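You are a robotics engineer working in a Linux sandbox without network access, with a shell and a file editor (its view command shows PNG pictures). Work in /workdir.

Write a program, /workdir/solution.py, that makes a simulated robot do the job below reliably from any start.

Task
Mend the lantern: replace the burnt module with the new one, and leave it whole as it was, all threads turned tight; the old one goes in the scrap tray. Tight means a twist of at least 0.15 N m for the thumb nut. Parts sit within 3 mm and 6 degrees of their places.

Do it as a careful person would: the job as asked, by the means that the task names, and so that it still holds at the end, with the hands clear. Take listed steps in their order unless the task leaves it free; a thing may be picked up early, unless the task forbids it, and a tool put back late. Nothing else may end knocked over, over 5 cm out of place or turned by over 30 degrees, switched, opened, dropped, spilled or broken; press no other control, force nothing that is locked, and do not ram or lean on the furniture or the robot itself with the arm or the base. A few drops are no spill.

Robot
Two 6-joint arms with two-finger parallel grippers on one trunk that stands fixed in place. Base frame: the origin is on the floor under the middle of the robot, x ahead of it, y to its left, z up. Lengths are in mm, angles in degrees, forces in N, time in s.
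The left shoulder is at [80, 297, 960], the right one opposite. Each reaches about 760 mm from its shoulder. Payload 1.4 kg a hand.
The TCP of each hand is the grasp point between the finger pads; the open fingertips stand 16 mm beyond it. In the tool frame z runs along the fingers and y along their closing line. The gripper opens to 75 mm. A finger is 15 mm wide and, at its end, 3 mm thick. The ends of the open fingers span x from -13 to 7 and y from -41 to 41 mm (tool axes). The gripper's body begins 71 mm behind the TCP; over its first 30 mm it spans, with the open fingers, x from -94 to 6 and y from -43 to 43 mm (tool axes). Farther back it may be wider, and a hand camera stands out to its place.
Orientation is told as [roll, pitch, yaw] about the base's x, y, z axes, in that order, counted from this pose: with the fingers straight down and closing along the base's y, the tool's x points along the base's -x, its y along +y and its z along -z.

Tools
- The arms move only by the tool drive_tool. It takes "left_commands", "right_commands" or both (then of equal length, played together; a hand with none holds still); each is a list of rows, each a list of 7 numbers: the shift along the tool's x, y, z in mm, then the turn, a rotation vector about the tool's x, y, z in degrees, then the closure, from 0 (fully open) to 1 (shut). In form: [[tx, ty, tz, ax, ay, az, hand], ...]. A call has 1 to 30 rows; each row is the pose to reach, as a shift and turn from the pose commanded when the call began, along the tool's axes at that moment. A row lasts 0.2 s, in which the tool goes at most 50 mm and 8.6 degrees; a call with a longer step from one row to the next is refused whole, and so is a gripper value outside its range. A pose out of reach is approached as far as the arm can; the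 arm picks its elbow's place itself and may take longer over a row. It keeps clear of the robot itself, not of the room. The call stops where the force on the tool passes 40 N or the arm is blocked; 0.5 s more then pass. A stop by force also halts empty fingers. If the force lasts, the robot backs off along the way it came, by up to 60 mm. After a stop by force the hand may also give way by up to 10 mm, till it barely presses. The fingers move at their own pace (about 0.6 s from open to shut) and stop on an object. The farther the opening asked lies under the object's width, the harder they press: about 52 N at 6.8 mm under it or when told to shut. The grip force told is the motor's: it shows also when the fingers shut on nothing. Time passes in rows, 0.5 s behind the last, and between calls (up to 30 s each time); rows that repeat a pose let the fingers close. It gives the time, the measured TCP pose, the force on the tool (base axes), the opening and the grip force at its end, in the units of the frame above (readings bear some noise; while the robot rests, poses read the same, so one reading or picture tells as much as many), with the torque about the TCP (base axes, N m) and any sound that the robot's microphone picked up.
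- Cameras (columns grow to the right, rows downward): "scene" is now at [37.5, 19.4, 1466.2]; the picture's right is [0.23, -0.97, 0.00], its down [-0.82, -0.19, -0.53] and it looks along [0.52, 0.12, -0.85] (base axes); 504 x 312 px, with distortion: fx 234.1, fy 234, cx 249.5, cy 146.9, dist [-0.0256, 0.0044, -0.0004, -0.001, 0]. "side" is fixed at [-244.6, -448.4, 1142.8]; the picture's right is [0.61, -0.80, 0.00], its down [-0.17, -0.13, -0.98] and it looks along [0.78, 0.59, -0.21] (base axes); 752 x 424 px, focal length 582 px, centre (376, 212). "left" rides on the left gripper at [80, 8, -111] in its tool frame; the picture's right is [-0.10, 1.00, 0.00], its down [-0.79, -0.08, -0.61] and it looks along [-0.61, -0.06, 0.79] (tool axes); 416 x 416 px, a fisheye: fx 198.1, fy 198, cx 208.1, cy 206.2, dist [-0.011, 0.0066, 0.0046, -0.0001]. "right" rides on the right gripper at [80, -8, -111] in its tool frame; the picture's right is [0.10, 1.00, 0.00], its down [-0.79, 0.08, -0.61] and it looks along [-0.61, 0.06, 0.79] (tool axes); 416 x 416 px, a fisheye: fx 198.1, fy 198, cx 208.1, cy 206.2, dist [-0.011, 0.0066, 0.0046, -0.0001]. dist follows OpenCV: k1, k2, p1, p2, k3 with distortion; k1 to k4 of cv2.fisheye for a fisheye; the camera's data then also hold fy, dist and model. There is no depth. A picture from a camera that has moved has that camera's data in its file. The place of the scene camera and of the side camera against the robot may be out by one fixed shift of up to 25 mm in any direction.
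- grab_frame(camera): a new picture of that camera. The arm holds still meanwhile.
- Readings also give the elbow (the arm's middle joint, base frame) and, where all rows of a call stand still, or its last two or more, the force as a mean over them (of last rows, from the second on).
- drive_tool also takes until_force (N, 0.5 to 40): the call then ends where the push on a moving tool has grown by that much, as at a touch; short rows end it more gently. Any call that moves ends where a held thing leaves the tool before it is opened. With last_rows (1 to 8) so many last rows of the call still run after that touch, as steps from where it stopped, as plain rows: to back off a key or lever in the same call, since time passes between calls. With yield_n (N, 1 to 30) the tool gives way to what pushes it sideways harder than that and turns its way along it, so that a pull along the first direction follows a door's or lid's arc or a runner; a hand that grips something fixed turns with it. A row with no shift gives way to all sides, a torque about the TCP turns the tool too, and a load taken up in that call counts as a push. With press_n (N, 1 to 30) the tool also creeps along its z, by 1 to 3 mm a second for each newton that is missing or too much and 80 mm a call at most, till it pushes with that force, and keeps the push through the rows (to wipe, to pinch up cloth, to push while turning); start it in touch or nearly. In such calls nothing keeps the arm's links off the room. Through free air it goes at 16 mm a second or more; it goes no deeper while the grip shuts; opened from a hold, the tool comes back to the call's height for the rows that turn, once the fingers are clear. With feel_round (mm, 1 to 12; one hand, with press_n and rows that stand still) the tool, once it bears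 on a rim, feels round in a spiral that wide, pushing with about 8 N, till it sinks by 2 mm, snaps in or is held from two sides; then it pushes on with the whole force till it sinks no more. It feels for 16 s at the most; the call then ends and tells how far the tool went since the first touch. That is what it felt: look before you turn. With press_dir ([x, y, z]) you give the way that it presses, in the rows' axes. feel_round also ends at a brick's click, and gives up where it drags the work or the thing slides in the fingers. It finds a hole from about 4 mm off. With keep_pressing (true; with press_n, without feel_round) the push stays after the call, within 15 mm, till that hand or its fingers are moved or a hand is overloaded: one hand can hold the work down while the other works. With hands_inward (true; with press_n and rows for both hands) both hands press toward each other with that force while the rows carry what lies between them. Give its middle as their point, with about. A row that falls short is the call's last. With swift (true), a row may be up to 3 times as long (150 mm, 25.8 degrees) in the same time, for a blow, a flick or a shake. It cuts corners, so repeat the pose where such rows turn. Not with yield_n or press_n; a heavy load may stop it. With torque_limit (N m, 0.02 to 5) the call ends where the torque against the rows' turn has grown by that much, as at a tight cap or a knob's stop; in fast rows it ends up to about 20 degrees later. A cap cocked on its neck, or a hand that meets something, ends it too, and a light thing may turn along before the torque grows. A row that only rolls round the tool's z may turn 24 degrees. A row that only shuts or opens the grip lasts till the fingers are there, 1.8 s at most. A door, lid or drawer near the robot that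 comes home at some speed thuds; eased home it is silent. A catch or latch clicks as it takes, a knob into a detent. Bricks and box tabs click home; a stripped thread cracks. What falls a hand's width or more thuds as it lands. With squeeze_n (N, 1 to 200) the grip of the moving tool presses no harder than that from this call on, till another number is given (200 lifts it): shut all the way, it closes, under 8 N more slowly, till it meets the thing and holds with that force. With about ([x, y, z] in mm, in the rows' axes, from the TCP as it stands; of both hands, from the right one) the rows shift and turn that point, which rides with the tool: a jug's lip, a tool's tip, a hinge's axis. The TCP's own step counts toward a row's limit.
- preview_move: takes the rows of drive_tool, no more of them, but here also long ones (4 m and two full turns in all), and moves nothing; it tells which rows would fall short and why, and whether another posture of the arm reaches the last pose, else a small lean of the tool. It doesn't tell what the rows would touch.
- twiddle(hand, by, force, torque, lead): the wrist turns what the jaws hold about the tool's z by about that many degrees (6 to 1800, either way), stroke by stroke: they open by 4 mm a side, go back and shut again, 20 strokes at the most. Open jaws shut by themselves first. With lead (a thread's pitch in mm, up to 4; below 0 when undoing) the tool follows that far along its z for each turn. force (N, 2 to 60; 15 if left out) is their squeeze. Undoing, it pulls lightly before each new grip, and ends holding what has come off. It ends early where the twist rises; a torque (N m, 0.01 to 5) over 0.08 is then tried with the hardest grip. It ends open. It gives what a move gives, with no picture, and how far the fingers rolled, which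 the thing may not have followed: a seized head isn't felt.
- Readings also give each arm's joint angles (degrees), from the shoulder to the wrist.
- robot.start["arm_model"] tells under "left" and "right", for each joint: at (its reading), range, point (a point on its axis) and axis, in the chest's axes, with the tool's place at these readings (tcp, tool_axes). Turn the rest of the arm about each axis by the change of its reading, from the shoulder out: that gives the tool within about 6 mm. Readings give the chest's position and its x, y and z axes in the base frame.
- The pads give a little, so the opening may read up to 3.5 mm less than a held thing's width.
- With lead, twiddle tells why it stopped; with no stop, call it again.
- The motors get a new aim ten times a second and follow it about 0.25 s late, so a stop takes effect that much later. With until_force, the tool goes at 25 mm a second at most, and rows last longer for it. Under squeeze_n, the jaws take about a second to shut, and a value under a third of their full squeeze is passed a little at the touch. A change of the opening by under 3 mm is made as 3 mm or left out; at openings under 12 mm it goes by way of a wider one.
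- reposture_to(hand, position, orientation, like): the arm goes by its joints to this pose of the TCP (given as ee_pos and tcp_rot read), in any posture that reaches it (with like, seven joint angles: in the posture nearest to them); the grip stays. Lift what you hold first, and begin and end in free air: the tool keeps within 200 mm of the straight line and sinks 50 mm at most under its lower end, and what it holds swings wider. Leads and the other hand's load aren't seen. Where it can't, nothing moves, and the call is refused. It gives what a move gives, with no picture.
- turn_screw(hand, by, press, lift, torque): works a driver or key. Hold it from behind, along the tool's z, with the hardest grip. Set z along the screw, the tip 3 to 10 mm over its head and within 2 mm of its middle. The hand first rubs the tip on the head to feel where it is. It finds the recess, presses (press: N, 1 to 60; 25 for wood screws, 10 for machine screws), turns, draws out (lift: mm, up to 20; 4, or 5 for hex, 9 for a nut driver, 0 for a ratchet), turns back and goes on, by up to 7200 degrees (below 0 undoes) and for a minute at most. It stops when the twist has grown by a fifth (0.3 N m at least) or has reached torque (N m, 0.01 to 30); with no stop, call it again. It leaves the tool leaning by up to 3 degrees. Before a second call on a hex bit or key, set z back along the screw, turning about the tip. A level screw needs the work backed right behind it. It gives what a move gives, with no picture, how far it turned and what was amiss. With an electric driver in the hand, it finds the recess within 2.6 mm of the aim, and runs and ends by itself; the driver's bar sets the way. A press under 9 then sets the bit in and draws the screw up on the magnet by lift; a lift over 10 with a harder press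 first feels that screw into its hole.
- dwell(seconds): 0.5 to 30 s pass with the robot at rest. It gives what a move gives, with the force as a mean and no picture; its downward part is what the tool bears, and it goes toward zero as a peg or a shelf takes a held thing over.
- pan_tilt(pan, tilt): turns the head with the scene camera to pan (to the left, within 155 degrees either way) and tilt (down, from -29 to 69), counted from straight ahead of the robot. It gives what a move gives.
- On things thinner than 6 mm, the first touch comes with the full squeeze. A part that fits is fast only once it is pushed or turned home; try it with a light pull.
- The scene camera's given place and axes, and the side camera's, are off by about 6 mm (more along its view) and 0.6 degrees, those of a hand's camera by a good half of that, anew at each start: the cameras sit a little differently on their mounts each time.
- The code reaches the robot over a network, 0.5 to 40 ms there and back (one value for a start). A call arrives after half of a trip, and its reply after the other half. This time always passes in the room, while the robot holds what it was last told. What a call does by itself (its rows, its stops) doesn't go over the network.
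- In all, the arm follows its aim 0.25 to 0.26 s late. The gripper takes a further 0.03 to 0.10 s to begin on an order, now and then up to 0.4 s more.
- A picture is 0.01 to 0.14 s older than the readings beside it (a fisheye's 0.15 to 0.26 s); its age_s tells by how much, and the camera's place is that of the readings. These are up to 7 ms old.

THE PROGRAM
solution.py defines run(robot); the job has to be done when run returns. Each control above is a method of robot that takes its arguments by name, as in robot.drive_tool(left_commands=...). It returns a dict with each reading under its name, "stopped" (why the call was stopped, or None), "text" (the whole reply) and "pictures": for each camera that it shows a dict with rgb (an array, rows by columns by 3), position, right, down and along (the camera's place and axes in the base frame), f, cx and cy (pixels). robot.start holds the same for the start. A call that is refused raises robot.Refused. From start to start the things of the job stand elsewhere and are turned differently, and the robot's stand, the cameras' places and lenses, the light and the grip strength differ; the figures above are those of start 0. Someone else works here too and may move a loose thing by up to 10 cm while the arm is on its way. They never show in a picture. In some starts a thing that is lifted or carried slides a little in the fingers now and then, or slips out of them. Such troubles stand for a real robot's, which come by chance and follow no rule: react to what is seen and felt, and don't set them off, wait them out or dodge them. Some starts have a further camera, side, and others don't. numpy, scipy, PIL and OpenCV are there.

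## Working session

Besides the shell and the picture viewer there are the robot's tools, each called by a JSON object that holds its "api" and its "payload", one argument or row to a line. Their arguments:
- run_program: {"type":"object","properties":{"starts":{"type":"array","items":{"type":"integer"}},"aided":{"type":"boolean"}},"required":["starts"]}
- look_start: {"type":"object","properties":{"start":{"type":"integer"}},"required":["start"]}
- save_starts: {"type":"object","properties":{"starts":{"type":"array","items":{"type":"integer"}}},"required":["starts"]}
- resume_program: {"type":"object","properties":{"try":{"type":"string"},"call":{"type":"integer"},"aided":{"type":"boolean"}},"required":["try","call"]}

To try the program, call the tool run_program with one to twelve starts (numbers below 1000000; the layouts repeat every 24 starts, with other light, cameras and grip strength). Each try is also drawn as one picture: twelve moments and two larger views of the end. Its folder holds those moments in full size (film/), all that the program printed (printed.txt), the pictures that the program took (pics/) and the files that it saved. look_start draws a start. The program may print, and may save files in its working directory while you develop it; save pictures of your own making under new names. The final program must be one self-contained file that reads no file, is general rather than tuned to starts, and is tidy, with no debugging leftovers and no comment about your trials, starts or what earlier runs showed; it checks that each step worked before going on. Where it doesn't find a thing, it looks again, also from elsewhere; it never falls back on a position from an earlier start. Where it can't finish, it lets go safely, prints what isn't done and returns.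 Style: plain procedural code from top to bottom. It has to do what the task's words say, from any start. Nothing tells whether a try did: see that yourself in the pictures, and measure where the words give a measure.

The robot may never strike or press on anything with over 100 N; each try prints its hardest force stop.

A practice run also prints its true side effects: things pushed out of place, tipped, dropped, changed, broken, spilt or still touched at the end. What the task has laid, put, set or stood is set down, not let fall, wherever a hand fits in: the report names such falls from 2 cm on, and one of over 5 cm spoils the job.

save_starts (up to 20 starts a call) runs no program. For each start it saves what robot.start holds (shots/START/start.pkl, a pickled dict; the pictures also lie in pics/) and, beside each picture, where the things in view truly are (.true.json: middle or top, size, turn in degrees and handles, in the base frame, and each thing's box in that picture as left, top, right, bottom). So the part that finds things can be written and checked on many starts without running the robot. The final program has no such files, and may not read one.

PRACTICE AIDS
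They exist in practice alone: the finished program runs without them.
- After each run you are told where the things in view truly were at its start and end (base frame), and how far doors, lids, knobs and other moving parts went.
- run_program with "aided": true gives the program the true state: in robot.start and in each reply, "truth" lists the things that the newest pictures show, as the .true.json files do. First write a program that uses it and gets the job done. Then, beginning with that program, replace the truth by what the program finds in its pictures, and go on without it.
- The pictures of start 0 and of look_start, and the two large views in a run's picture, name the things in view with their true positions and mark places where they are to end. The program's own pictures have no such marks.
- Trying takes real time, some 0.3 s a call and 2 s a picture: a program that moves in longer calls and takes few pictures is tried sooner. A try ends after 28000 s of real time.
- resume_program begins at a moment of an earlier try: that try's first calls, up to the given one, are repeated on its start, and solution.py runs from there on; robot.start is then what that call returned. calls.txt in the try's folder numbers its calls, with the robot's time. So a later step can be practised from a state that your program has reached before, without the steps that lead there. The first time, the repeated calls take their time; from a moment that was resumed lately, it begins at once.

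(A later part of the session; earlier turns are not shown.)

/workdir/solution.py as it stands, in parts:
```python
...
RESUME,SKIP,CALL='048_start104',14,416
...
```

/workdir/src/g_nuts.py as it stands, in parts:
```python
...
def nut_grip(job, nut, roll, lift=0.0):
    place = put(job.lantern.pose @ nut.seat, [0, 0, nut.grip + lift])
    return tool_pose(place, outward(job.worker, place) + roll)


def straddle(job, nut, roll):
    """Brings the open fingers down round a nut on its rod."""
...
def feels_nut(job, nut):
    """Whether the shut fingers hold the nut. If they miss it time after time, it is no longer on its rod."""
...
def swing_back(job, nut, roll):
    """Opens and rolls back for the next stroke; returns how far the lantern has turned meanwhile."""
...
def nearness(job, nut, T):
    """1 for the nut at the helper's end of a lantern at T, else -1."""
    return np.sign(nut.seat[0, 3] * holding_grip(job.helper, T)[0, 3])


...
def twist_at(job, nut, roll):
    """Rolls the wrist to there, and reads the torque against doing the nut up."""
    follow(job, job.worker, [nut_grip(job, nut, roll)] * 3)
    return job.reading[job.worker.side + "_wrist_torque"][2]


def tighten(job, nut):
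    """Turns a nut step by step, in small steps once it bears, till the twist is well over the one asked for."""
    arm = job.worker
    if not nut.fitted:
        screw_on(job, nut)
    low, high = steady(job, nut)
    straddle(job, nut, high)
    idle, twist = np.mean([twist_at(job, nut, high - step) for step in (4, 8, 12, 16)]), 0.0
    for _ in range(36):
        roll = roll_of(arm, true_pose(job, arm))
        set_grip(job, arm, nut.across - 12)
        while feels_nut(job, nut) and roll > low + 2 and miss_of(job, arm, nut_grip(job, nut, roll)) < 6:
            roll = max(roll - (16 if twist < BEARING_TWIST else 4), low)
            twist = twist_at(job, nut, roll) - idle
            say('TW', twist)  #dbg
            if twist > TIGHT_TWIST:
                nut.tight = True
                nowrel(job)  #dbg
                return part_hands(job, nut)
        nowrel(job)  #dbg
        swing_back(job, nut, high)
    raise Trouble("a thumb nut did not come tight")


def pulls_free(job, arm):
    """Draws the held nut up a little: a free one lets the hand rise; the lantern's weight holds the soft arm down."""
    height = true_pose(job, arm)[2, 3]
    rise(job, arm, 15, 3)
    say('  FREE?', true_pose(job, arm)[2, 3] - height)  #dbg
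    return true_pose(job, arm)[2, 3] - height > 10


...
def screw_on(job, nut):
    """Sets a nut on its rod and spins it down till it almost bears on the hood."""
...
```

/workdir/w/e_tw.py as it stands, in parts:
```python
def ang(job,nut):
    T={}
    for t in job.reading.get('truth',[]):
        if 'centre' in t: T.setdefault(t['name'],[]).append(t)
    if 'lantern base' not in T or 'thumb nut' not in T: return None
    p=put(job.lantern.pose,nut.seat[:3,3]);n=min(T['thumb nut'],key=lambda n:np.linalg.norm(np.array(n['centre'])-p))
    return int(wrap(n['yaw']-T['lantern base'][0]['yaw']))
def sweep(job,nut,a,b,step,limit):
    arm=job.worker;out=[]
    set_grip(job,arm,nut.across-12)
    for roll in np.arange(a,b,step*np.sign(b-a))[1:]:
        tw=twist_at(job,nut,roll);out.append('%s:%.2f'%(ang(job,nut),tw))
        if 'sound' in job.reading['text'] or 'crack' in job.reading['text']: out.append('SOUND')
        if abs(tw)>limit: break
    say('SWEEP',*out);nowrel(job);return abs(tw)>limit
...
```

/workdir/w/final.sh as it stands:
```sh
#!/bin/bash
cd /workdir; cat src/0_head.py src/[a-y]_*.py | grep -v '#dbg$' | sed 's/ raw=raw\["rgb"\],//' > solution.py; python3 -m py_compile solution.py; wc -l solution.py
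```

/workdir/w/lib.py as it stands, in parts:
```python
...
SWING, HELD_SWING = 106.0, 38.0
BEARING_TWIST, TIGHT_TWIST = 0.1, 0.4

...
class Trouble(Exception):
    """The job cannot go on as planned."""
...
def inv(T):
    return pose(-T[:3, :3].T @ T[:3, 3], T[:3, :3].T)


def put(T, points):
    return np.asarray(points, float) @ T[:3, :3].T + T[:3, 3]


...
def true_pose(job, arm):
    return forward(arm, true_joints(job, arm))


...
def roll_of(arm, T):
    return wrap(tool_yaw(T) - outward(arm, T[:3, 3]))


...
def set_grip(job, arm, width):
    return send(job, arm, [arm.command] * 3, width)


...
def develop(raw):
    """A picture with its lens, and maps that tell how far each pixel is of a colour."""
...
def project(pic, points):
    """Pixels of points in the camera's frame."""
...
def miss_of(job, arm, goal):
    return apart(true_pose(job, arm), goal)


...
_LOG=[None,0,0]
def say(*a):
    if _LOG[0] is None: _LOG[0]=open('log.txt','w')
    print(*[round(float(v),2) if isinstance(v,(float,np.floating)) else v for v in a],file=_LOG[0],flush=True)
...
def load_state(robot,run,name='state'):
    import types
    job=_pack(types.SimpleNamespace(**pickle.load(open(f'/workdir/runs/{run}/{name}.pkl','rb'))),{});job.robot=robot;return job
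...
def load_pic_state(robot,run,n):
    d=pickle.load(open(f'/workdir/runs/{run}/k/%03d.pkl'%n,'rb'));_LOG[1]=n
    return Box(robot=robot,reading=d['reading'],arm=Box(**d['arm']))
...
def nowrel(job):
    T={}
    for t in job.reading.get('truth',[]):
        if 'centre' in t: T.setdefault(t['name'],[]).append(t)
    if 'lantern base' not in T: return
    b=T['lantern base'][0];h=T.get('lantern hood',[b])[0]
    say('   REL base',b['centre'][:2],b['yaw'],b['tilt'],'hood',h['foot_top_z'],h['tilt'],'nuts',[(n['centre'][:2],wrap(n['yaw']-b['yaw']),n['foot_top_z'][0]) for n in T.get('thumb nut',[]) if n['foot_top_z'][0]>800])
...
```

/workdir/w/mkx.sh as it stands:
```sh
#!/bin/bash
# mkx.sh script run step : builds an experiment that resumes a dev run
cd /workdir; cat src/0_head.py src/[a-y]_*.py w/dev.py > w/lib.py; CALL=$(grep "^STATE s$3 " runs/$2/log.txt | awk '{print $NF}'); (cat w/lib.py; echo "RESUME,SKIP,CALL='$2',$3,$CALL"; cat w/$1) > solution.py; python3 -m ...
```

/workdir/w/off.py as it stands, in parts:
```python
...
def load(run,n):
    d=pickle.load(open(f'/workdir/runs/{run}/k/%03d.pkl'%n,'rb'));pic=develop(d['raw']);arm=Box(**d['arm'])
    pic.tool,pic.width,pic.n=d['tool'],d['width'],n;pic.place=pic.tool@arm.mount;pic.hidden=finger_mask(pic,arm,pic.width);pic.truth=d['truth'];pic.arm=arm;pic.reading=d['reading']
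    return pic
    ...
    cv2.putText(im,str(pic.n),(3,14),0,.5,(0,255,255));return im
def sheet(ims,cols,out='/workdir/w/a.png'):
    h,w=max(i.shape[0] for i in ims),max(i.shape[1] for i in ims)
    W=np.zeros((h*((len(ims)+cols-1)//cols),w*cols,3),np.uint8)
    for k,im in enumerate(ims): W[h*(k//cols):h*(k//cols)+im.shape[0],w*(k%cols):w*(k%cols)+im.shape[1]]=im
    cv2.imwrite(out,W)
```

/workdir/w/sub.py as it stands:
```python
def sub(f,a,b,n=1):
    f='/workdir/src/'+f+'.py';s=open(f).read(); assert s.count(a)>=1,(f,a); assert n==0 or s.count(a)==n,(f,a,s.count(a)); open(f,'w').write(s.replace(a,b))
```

{"api": "resume_program", "payload": {
  "try": "048_start104",
  "call": 416,
  "aided": true
}}

```text
start 104: the program ran to its end; ended at 1014 s after 262 calls; force stops 0; side effects: none; picture: runs/052_start104/film.png
truly, at the start (base frame, mm): lantern base middle [316.0, -106.0, 804.0], turned -114.0 degrees; new module middle [526.0, 229.0, 760.0], turned 111.0 degrees; cone reflector middle [316.0, -106.0, 811.0], turned -114.0 degrees; lantern globe middle [316.0, -106.0, 818.0], turned -114.0 degrees; lantern hood middle [316.0, -106.0, 860.0], turned -114.0 degrees; thumb nut middle [335.0, -63.0, 863.0], turned -114.0 degrees; thumb nut middle [297.0, -149.0, 863.0], turned -114.0 degrees; burnt module middle [316.0, -106.0, 812.0], turned -114.0 degrees; scrap tray top [536.0, 43.0, 744.0], turned -73.0 degrees; scrap tray middle [536.0, 43.0, 753.0], turned -73.0 degrees
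truly, at the end (base frame, mm): lantern base middle [316.0, 89.0, 804.0], turned 61.0 degrees; new module middle [316.0, 89.0, 812.0], turned -119.0 degrees; cone reflector middle [316.0, 88.0, 811.0], turned -115.0 degrees; lantern globe middle [316.0, 88.0, 818.0], turned 65.0 degrees; lantern hood middle [316.0, 89.0, 860.0], turned 61.0 degrees; thumb nut middle [293.0, 48.0, 863.0], turned 88.0 degrees; thumb nut middle [339.0, 130.0, 863.0], turned 75.0 degrees; burnt module middle [540.0, 41.0, 764.0], turned -29.0 degrees; scrap tray top [536.0, 43.0, 744.0], turned -73.0 degrees; scrap tray middle [536.0, 43.0, 753.0], turned -73.0 degrees; leaflet middle [736.0, 59.0, 873.0], turned -85.0 degrees; wide reflector middle [425.0, 510.0, 751.0], turned -90.0 degrees; round lens middle [335.0, 520.0, 745.0], turned -90.0 degrees; torch bezel middle [515.0, 490.0, 750.0], turned -90.0 degrees
```

```bash
cd /workdir; grep "^SWEEP\|^IDLE" runs/052_start104/log.txt; grep "REL" runs/052_start104/log.txt | tail -1;  grep "^  \. " runs/052_start104/log.txt | grep "\['" | cut -c1-300 | head
```

```text
IDLE [0.01, 0.02, 0.03, 0.0]
SWEEP -91:0.04 -96:0.03 -102:0.04 -107:0.03 -111:0.03 -116:0.04 -122:0.09 -128:0.12 -133:0.07 -139:0.07
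SWEEP -144:0.17 -150:0.12 -156:0.13 -162:0.18 -168:0.13 -174:0.15 -180:0.17 174:0.13 168:0.21 162:0.21 156:0.19 150:0.26
SWEEP 149:0.18 148:0.05 146:0.17 140:0.22 134:0.25 129:0.29 123:0.24 117:0.31 111:0.28 106:0.26 101:0.32 95:0.32
SWEEP 91:0.28 86:0.31 80:0.30 74:0.30 69:0.36 63:0.33 58:0.40 55:0.37 54:0.32 54:0.17 53:0.20 51:0.37
SWEEP 48:0.37 46:0.36 45:0.26 45:0.12 44:0.09 41:0.38 36:0.42 30:0.45 26:0.69 26:0.93
SWEEP 28:-0.23 30:-0.33 33:-0.34 36:-0.27 39:-0.32 42:-0.29 45:-0.28 48:-0.28 51:-0.30
SWEEP 50:0.29 47:0.32 45:0.37 44:0.31 43:0.24 43:0.14 43:0.10 43:0.19 41:0.38 38:0.44 34:0.40 30:0.45 26:0.44 26:0.77 26:0.94
IDLE [0.01, 0.03, 0.04, 0.05]
SWEEP -131:0.13 -136:0.15 -141:0.14 -147:0.10 -153:0.13 -159:0.14 -165:0.14 -171:0.15 -177:0.18 177:0.17
SWEEP 173:0.17 167:0.20 161:0.18 155:0.18 149:0.14 143:0.22 137:0.20 131:0.21 125:0.21 119:0.28 113:0.21 107:0.23
SWEEP 107:0.05 106:0.17 101:0.19 95:0.20 89:0.22 84:0.25 78:0.21 72:0.23 66:0.26 60:0.27 54:0.26 49:0.26
SWEEP 44:0.23 39:0.22 33:0.27 28:0.32 22:0.32 16:0.34 14:0.46 14:0.28 14:0.12 14:0.25 14:0.74 13:0.93
SWEEP 16:-0.25 18:-0.27 21:-0.21 24:-0.25 27:-0.21 30:-0.23 33:-0.21 35:-0.22 38:-0.21
SWEEP 36:0.29 32:0.37 28:0.32 24:0.35 20:0.34 16:0.36 14:0.56 14:0.71 14:0.69 14:0.54 14:0.43 14:0.30 14:0.19 14:0.03 14:0.22 14:0.61 14:0.80 14:0.90
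   REL base [316.0, 89.0] 61.0 0 hood [843.0, 875.0] 0 nuts [([293.0, 48.0], 27.0, 855.0), ([339.0, 130.0], 14.0, 856.0)]
```

```bash
cd /workdir; for d in runs/04[678]_start*; do awk -v d=$d '/^STEP 15/{f=1} f&&/^  \. /&&($6=="l"){if($NF+0>m)m=$NF+0} END{printf "%s:%s ", substr(d,15), m}' $d/log.txt; done; echo; grep -A40 "SWEEP 91:0.28" runs/052_start104/log.txt | grep "^  \. " | cut -c1-150 | head -20
```

```text
38:54.8 39:58.6 40: 41:50.5 42:54.7 43:58.7 44:51 45:53.7 46:50.9 47: 57:56.8 61:50.6 40:58.5 45:53.7 47:51.4 65: 66:54.9 70:50.8 71:51.6 89:50.7 90:54.7 94:50.8 100:54.7 101:57.6 102:53 103:60.9 104:61 106:56 65:50.7 95:51.7 96:52.9 97:50.7 98:60.9 99:60.8 
  . 505 t 799.2 8 l [336.5 143.9 874.7] 24.0 F [1.2, -0.6, 0.3] [-0.05, 0.0, -0.03] o 44.1 0.1 
  . 507 t 800.6 3 l [337.2 143.1 875. ] 24.4 F [1.5, -1.0, 0.0] [0.03, 0.09, -0.06] o 22.6 60.3 
  . 508 t 801.7 3 l [337.1 142.8 874.7] 20.6 F [-3.3, 1.1, -0.3] [0.0, 0.08, 0.37] o 22.6 60.4 
  . 509 t 802.8 3 l [337.6 143.2 874.7] 14.6 F [-3.1, 0.7, 0.2] [0.01, 0.15, 0.36] o 22.6 59.5 
  . 510 t 803.9 3 l [337.7 143.3 874.8] 8.3 F [-1.9, 0.5, 0.0] [0.18, 0.11, 0.26] o 22.3 60.1 
  . 511 t 805.1 3 l [338.  143.4 874.7] 0.9 F [-1.7, 0.1, 0.5] [0.26, 0.13, 0.12] o 21.8 60.4 
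  . 512 t 806.2 3 l [338.7 143.2 874.7] -4.6 F [-2.0, 0.5, -0.1] [0.09, 0.01, 0.09] o 21.2 59.8 
  . 513 t 807.3 3 l [338.6 143.1 874.8] -9.1 F [-1.3, -0.7, 0.4] [0.18, -0.06, 0.38] o 20.9 59.9 
  . 514 t 808.5 3 l [338.8 142.9 874.6] -14.9 F [-1.3, -0.6, 0.5] [0.31, 0.04, 0.42] o 21.2 60.1 
  . 515 t 809.6 3 l [338.9 143.1 874.7] -20.6 F [-3.7, 2.2, 0.1] [0.0, -0.07, 0.45] o 21.2 59.6 
  . 516 t 810.7 3 l [338.9 143.  875. ] -25.4 F [-1.2, 0.6, 0.0] [0.14, 0.01, 0.69] o 21.2 60.3 
  . 517 t 811.9 3 l [340.6 142.5 875.5] -29.7 F [1.8, -0.2, -0.6] [0.13, 0.16, 0.93] o 21.5 60.3 
  . 518 t 813.6 6 l [337.2 144.2 874.4] -51.6 F [3.0, -2.3, -0.3] [0.04, -0.01, 0.08] o 44.4 0.0 
  . 520 t 815.0 3 l [338.1 143.6 874.6] -52.0 F [2.5, 0.1, -0.2] [0.06, 0.01, 0.04] o 22.6 60.3 
  . 521 t 816.1 3 l [337.9 144.1 874.3] -50.6 F [-1.9, 0.8, 0.3] [0.19, 0.0, -0.23] o 22.6 60.4 
  . 522 t 817.2 3 l [337.9 144.1 874.4] -48.0 F [-3.2, -0.3, 0.2] [0.3, 0.0, -0.33] o 22.6 60.2 
  . 523 t 818.4 3 l [337.4 144.4 874.7] -44.9 F [-3.4, 1.6, 0.2] [0.17, -0.01, -0.34] o 22.6 60.0 
  . 524 t 819.5 3 l [337.7 144.2 874.4] -42.1 F [-3.2, 0.5, -0.6] [0.12, 0.08, -0.27] o 22.6 60.5 
  . 525 t 820.6 3 l [337.9 143.8 874.8] -39.0 F [1.7, -1.3, -0.4] [0.16, 0.12, -0.32] o 22.6 60.1 
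  . 526 t 821.8 3 l [337.9 143.7 874.7] -35.9 F [-0.3, -0.8, -1.3] [0.18, 0.04, -0.29] o 22.6 59.9 
```

```bash
cd /workdir/w; python3 - <<'E'
from sub import sub
s=open('../src/g_nuts.py').read()
a=s.index('def tighten(job, nut):');b=s.index('def pulls_free')
new='''def press_home(job, nut, low, idle, most):
    """One stroke in steps that get finer as the nut goes harder; returns the greatest twist felt so far."""
    arm, twist = job.worker, 0.0
    roll = roll_of(arm, true_pose(job, arm))
    set_grip(job, arm, nut.across - 12)
    while (feels_nut(job, nut) and most < TIGHT_TWIST and roll > low + 2
           and miss_of(job, arm, nut_grip(job, nut, roll)) < 6):
        roll = max(roll - (16 if most < BEARING_TWIST else 4 if twist < STOP_TWIST else 2), low)
        twist = twist_at(job, nut, roll) - idle
        most = max(most, twist)
        say('TW', twist)  #dbg
    nowrel(job)  #dbg
    return most


def tighten(job, nut):
    """Turns a nut on through its rubbing on the hood to the thread's stop, and twists it firmly there.

    Fingers that slip round the nut before the full twist is reached try a few more strokes at the stop.
    """
    if not nut.fitted:
        screw_on(job, nut)
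    low, high = steady(job, nut)
    straddle(job, nut, high)
    idle, most, at_stop = np.mean([twist_at(job, nut, high - step) for step in (4, 8, 12, 16)]), 0.0, 0
    for _ in range(36):
        most = press_home(job, nut, low, idle, most)
        at_stop += most > STOP_TWIST
        if most >= TIGHT_TWIST or at_stop > 3:
            nut.tight = True
            return part_hands(job, nut)
        swing_back(job, nut, high)
    raise Trouble("a thumb nut did not come tight")


'''
open('../src/g_nuts.py','w').write(s[:a]+new+s[b:])
sub('0_head','BEARING_TWIST, TIGHT_TWIST = 0.1, 0.4','BEARING_TWIST, STOP_TWIST, TIGHT_TWIST = 0.17, 0.46, 0.66')
E
cat > e_tw2.py <<'E'
exec(open('/workdir/w/e_tw.py').read().split('def run')[0])
_part=part_hands
def part_hands(job,nut):
    arm=job.worker;r=roll_of(arm,true_pose(job,arm))
    say('ENDED',ang(job,nut))
    low,high=job.lh
    swing_back(job,nut,high);sweep(job,nut,high,high-45,5,0.8)
    _part(job,nut)
_steady=steady
def steady(job,nut):
    job.lh=_steady(job,nut);return job.lh
def run(robot):
    job=load_state(robot,RESUME,'s%d'%SKIP);_LOG[1]=CALL;job.reading=dict(job.reading,**{k:v for k,v in robot.start.items() if k!='pictures'})
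    for nut in sorted(job.nuts,key=lambda nut:nearness(job,nut,job.lantern.pose)):
        say('STEP tighten',job.reading['t']);tighten(job,nut)
    say('STEP end',job.reading['t'])
E
./mkx.sh e_tw2.py 048_start97 14
```

```text
462
```

{"api": "resume_program", "payload": {
  "try": "048_start97",
  "call": 462,
  "aided": true
}}

```text
start 97: the program ran to its end; ended at 1059 s after 233 calls; force stops 0; side effects: none; picture: runs/053_start97/film.png
truly, at the start (base frame, mm): lantern base middle [451.0, 111.0, 804.0], turned -46.0 degrees; new module middle [409.0, -118.0, 760.0], turned -117.0 degrees; cone reflector middle [451.0, 111.0, 811.0], turned -46.0 degrees; lantern globe middle [451.0, 111.0, 818.0], turned -46.0 degrees; lantern hood middle [451.0, 111.0, 860.0], turned -46.0 degrees; thumb nut middle [418.0, 145.0, 863.0], turned -46.0 degrees; thumb nut middle [483.0, 77.0, 863.0], turned -46.0 degrees; burnt module middle [451.0, 111.0, 812.0], turned -46.0 degrees; scrap tray top [515.0, -170.0, 744.0], turned -90.0 degrees; scrap tray middle [515.0, -170.0, 753.0], turned -90.0 degrees; round lens middle [335.0, 520.0, 745.0], turned -90.0 degrees
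truly, at the end (base frame, mm): lantern base middle [349.0, 136.0, 804.0], turned 61.0 degrees; new module middle [349.0, 136.0, 812.0], turned 61.0 degrees; cone reflector middle [349.0, 136.0, 811.0], turned 62.0 degrees; lantern globe middle [349.0, 136.0, 818.0], turned 63.0 degrees; lantern hood middle [349.0, 136.0, 860.0], turned 61.0 degrees; thumb nut middle [326.0, 95.0, 863.0], turned 59.0 degrees; thumb nut middle [372.0, 177.0, 863.0], turned 43.0 degrees; burnt module middle [515.0, -171.0, 764.0], turned -45.0 degrees; scrap tray top [515.0, -170.0, 744.0], turned -90.0 degrees; wide reflector middle [425.0, 510.0, 751.0], turned -90.0 degrees; torch bezel middle [515.0, 490.0, 750.0], turned -90.0 degrees; round lens middle [335.0, 520.0, 745.0], turned -90.0 degrees; scrap tray middle [515.0, -170.0, 753.0], turned -90.0 degrees
```

```bash
cd /workdir; cat > w/tw2.sh <<'E'
#!/bin/bash
cd /workdir; grep "^TW\|^SWEEP\|^ENDED\|^STEP.*\(tighten\|end\|put_back\)\|REL" runs/$1/log.txt | awk '/^STEP/{f=1} f{if($1=="TW") printf "%s ",$2; else if($1=="REL") printf "| "; else print "\n" $0}'; echo
E
chmod +x w/tw2.sh; w/tw2.sh 053_start97
```

```text
STEP tighten 756.7
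0.04 0.1 0.06 0.13 | 0.13 0.14 0.25 0.22 0.19 0.22 0.14 0.25 0.2 0.2 | 0.11 0.07 0.02 0.16 0.2 0.2 0.19 0.2 0.2 0.23 0.22 0.27 0.31 0.28 0.26 0.25 0.28 0.29 0.26 | 0.27 0.3 0.26 0.3 0.3 0.28 0.24 0.2 0.15 0.09 0.1 0.27 0.3 0.31 0.33 0.34 0.37 0.34 0.35 | 0.2 0.29 0.27 0.17 0.22 0.13 -0.01 0.21 0.43 0.66 0.7 | 
ENDED -2

SWEEP -2:0.45 -2:0.48 -2:0.32 -2:0.25 -2:0.09 -2:0.08 -2:0.32 -2:0.69
| 
STEP tighten 915.7
0.11 0.1 0.08 0.15 | 0.11 0.18 0.15 0.15 0.18 0.15 0.18 0.15 0.18 0.14 0.18 0.18 0.21 | 0.0 0.15 0.2 0.26 0.23 0.18 0.2 0.21 0.24 0.24 0.24 0.23 0.24 0.21 0.24 0.25 0.26 0.26 0.24 | 0.23 0.26 0.27 0.3 0.32 0.29 0.38 0.21 0.18 0.08 -0.02 0.18 0.55 0.61 0.74 | 
ENDED -18

SWEEP -18:0.40 -18:0.68 -19:0.68 -19:0.67 -19:0.51 -19:0.30 -19:0.24 -19:0.10
| 
STEP end 1058.9
```

```bash
cd /workdir; cat runs/04[678]_start*/log.txt | grep "^  \. " | sed 's/.* o [0-9.]* [0-9.]* //' | sed 's/[0-9.]\+/N/g' | sort | uniq -c | sort -rn | head; echo; awk '/^STEP 8/{f=1} /^STEP 10/{f=0} f' runs/048_start104/log.txt | grep "^  \. \|PART in\|^STEP" | cut -c1-135 | sed -n '1,12p;26,60p'; ls start0/pics; cat shots/0/pics/000_scene.true.json 2>/dev/null | python3 -c "import json,sys; d=json.load(sys.stdin); [print(t) for t in (d if isinstance(d,list) else d.get('things',d))]" | cut -c1-330 | head -14
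```

```text
  14832 
     28 ['stops so far: N, the hardest at N N']
      6 ["right hand out of reach, approached as far as the arm can: row N (row N: the arm would meet the robot's body; short by N mm and N degrees)"]
      3 ['stopped in row N (left hand): the held thing left the tool; the commanded pose is now the measured one']
      1 ['stops so far: N, the hardest at N N', 'stopped in row N (left hand): the force on the tool passed its limit at N N (the readings are from after the stop); the commanded pose is now the measured one']
      1 ["left hand out of reach, approached as far as the arm can: row N (row N: the arm can't take that pose from this posture; short by N mm and N degrees)"]

STEP 8 discard [] t 349.7
  . 189 t 351.9 8 l [307.7 104.7 903.2] -81.9 F [4.2, -1.1, -0.7] [0.05, 0.0, 0.0] o 36.0 0.0 
  . 191 t 354.1 8 l [309.5 103.5 856. ] -81.7 F [-0.7, 0.1, 1.8] [0.04, 0.0, 0.08] o 36.0 0.0 
  . 193 t 356.3 8 l [306.9 102.7 826.5] -80.6 F [0.1, -1.4, 1.1] [0.06, -0.02, 0.06] o 36.0 0.0 
  . 195 t 357.7 3 l [306.3 102.5 826.2] -80.7 F [-1.2, -0.2, 2.7] [0.04, 0.03, 0.02] o 12.8 35.1 
  . 196 t 359.2 5 l [305.3 103.6 836.4] -80.7 F [-0.7, -0.1, -2.2] [-0.04, -0.06, 0.01] o 12.8 35.7 
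  . 197 t 361.1 7 l [304.1 104.2 919.2] -80.7 F [0.4, -0.4, -2.7] [-0.01, -0.06, 0.01] o 13.0 35.3 
  . 199 t 364.1 12 l [542.5  51.7 822.4] -27.4 F [-10.3, 4.0, -1.2] [-0.07, -0.06, 0.0] o 12.8 35.0 
  . 201 t 365.7 5 l [543.1  47.8 792.2] -27.8 F [0.9, -0.4, 0.1] [0.01, 0.05, 0.02] o 13.0 35.8 
  . 202 t 367.2 5 l [544.1  45.9 781.8] -27.8 F [2.2, 0.6, 5.6] [0.06, 0.13, -0.05] o 13.0 35.8 
  . 203 t 368.6 3 l [542.7  46.2 776.3] -27.7 F [1.7, -0.7, 1.9] [0.01, 0.07, 0.01] o 36.0 0.0 
  . 204 t 369.9 4 l [542.   48.2 815.4] -27.7 F [0.0, 0.5, -1.4] [-0.04, -0.05, -0.03] o 36.0 0.1 
  . 222 t 391.2 9 l [306.6 104.  832.2] -81.0 F [-0.1, 0.6, 4.1] [0.06, 0.07, 0.02] o 12.8 35.9 
     PART in L [ 0.23  0.37 61.  ] yaw -179.89 tilt [ 0.16 -0.15]
  . 224 t 393.6 9 l [307.7 103.1 832. ] -81.1 F [-0.4, 0.5, 4.9] [0.14, 0.11, 0.03] o 12.8 35.7 
     PART in L [-0.56 -0.66 60.8 ] yaw -179.91 tilt [0.08 0.06]
  . 226 t 396.0 9 l [307.4 102.9 831.9] -77.7 F [-1.3, 0.7, 7.4] [0.09, 0.19, 0.05] o 12.8 37.1 
     PART in L [-0.63  0.09 60.81] yaw -176.45 tilt [ 0.02 -0.02]
  . 228 t 398.4 9 l [307.6 103.3 832. ] -84.6 F [-0.5, -0.9, 4.1] [0.1, 0.04, 0.0] o 12.8 36.8 
     PART in L [-0.04 -0.41 60.8 ] yaw 176.45 tilt [ 0.06 -0.07]
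  . 230 t 399.6 3 l [304.2 105.6 844.8] -84.6 F [-0.3, 0.4, -1.7] [-0.04, -0.03, -0.01] o 12.8 36.2 
  . 231 t 403.0 14 l [306.9 107.7 853.5] 8.8 F [-1.3, 3.1, -0.6] [-0.04, 0.02, -0.03] o 12.8 35.4 
     PART in L [ 2.56 -1.08 80.87] yaw -89.53 tilt [-0.    0.74]
  . 233 t 405.0 7 l [306.5 105.2 836.8] 9.7 F [-0.4, -0.9, 1.2] [0.0, 0.0, 0.04] o 12.8 36.2 
     PART in L [ 0.74  0.88 64.59] yaw -90.25 tilt [ 0.02 -0.05]
  . 235 t 407.4 9 l [308.  104.7 828.5] 10.1 F [0.6, -0.1, 1.1] [0.01, -0.03, 0.02] o 12.8 35.7 
     PART in L [-0.47 -0.12 56.39] yaw -90.22 tilt [-0.17 -0.01]
  . 237 t 408.6 3 l [307.6 105.4 823.7] 10.2 F [0.3, 1.0, 2.7] [0.04, 0.02, -0.06] o 12.8 36.6 
     PART in L [-0.47 -0.34 51.68] yaw -89.34 tilt [0.14 0.35]
  . 239 t 410.0 3 l [306.3 106.1 821.7] 10.3 F [0.6, 0.0, 1.4] [0.06, -0.02, -0.02] o 35.7 0.1 
  . 240 t 411.8 6 l [304.1 108.4 903.1] 10.3 F [-2.3, -0.3, -1.9] [-0.04, -0.05, 0.0] o 35.7 0.1 
000_left.json
000_left.png
000_right.json
000_right.png
000_scene.json
000_scene.png
000_side.json
000_side.png
{'name': 'lantern base', 'centre': [429.0, 232.0, 804.0], 'size': [124.0, 72.0, 128.0], 'yaw': -31.0, 'tilt': 0, 'foot_top_z': [740.0, 868.0], 'box': [198, 124, 234, 168]}
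{'name': 'new module', 'centre': [556.0, 151.0, 760.0], 'size': [40.0, 40.0, 40.0], 'yaw': 125.0, 'tilt': 0, 'foot_top_z': [740.0, 780.0], 'box': [242, 123, 252, 135]}
{'name': 'cone reflector', 'centre': [429.0, 232.0, 811.0], 'size': [46.0, 44.0, 16.0], 'yaw': -31.0, 'tilt': 0, 'foot_top_z': [803.0, 819.0], 'box': [212, 142, 222, 150]}
{'name': 'lantern globe', 'centre': [429.0, 232.0, 818.0], 'size': [57.0, 57.0, 64.0], 'yaw': -31.0, 'tilt': 0, 'foot_top_z': [786.0, 850.0], 'box': [208, 139, 224, 154]}
{'name': 'lantern hood', 'centre': [429.0, 232.0, 860.0], 'size': [122.0, 58.0, 31.0], 'yaw': -31.0, 'tilt': 0, 'foot_top_z': [844.0, 875.0], 'box': [196, 122, 231, 150]}
{'name': 'thumb nut', 'centre': [389.0, 256.0, 863.0], 'size': [24.0, 24.0, 15.0], 'yaw': -31.0, 'tilt': 0, 'foot_top_z': [856.0, 871.0], 'box': [197, 138, 206, 147]}
{'name': 'thumb nut', 'centre': [469.0, 207.0, 863.0], 'size': [24.0, 24.0, 15.0], 'yaw': -31.0, 'tilt': 0, 'foot_top_z': [856.0, 871.0], 'box': [220, 121, 228, 129]}
{'name': 'burnt module', 'centre': [429.0, 232.0, 812.0], 'size': [40.0, 40.0, 40.0], 'yaw': -31.0, 'tilt': 0, 'foot_top_z': [792.0, 832.0]}
{'name': 'scrap tray', 'top': [544.0, 12.0, 744.0], 'size': [104.0, 84.0], 'yaw': -176.0}
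{'name': 'scrap tray', 'centre': [544.0, 12.0, 753.0], 'size': [120.0, 100.0, 26.0], 'yaw': -176.0, 'tilt': 0, 'foot_top_z': [740.0, 766.0], 'box': [268, 122, 297, 153]}
```

```bash
cd /workdir; cat > w/t21.py <<'E'
import pickle,glob,re,sys,numpy as np,cv2
sys.path.insert(0,'/workdir/w')
from lib import *
tiles=[]
for run in ['048_start104','048_start97','048_start99','048_start102']:
    L=open(f'/workdir/runs/{run}/log.txt').read()
    seg=L[L.index('STEP 9'):L.index('STEP 10')]
    ns=[int(n) for n in re.findall(r'SEE (\d+) new module',seg)]
    nl=[int(n) for n in re.findall(r'SEE (\d+) lantern',seg)]
    seg8=L[L.index('STEP 8'):L.index('STEP 9')]
    nb=[int(n) for n in re.findall(r'SEE (\d+) lantern',seg8)]
    row=[]
    for n,name,z in ((ns[-2],'new module',760),(ns[-1],'new module',760),(nl[0],'lantern base',795),(nb[1],'lantern base',805)):
        d=pickle.load(open(f'/workdir/runs/{run}/k/%03d.pkl'%n,'rb'))
        pic=develop(d['raw']);pic.place=d['place']
        P=[v[0] for k,v in d['things'].items() if k.startswith('new module' if name=='new module' else 'lantern')][0]
        c=project(pic,put(inv(pic.place),[P[0,3],P[1,3],z]))
        im=cv2.getRectSubPix(np.ascontiguousarray(d['raw']['rgb']),(90,90),tuple(map(float,c)))
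        row.append(cv2.resize(im,(330,330),interpolation=cv2.INTER_CUBIC))
    tiles.append(np.hstack(row))
cv2.imwrite('/workdir/w/a.png',np.vstack(tiles[:3])[...,::-1])
E
python3 w/t21.py
```

```text
(no output)
```

View /workdir/w/a.png

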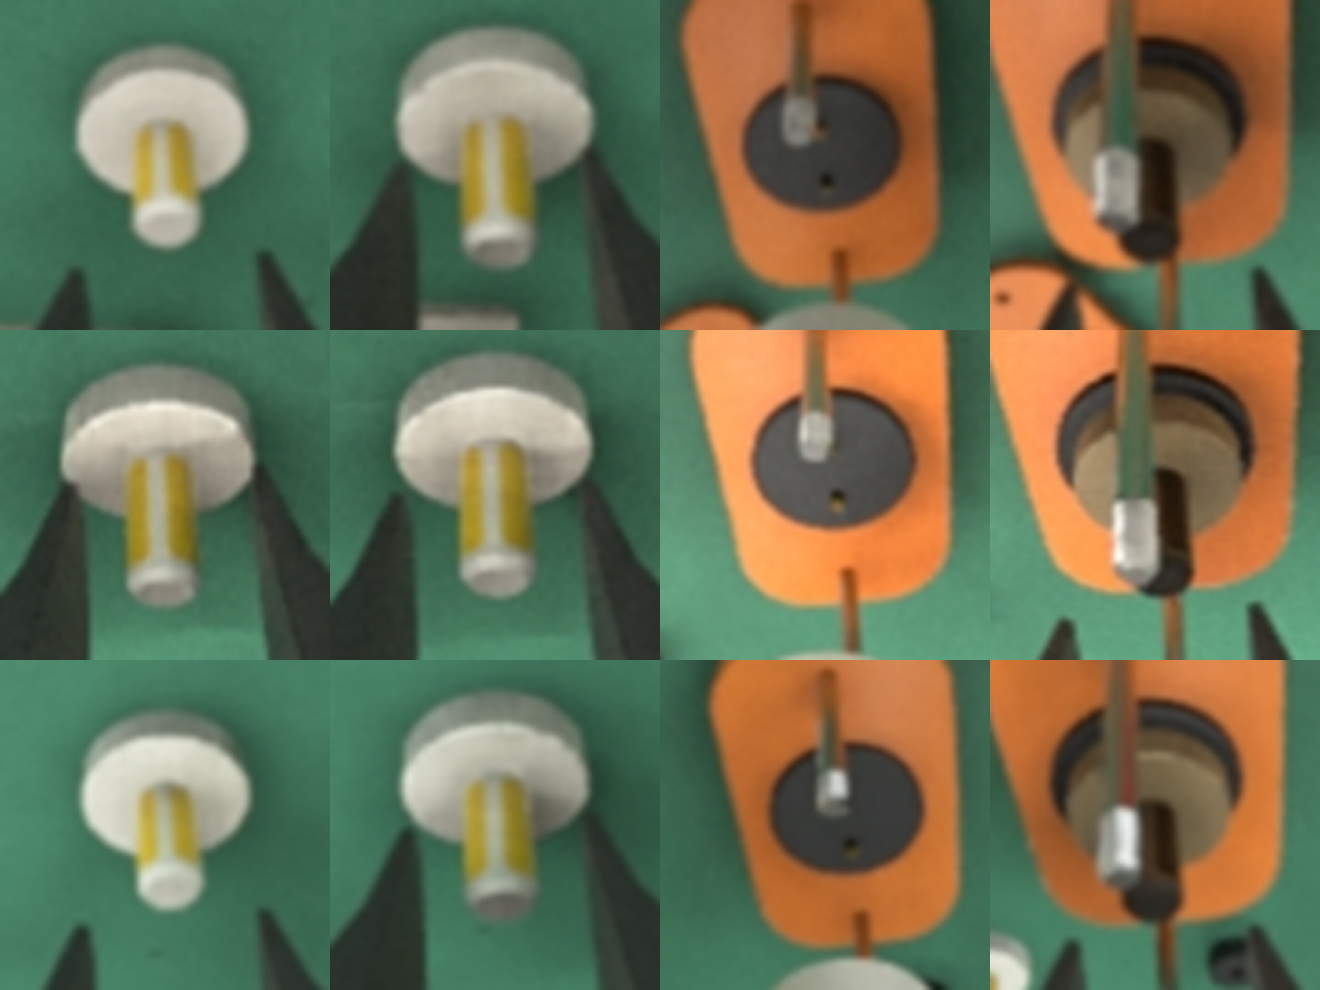

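```bash
cd /workdir/w; python3 - <<'E'
from sub import sub
sub('f_handle','''"""Fits a part from the bench. The module's pins go in at every second one of the gaps between its strips."""''','''"""Fits a part from the bench. The seat's pins enter the module under every second gap between its strips."""''')
E
cd ..; w/final.sh; python3 w/lint.py; cp solution.py w/final_v2.py; sync
```

```text
1692 solution.py
unused ['run'] dups []
undefined ['np', 'Rotation', 'cv2', 'chain', 'misses', 'fit_from', 'trouble']
attrs []
long []
dbg []
```

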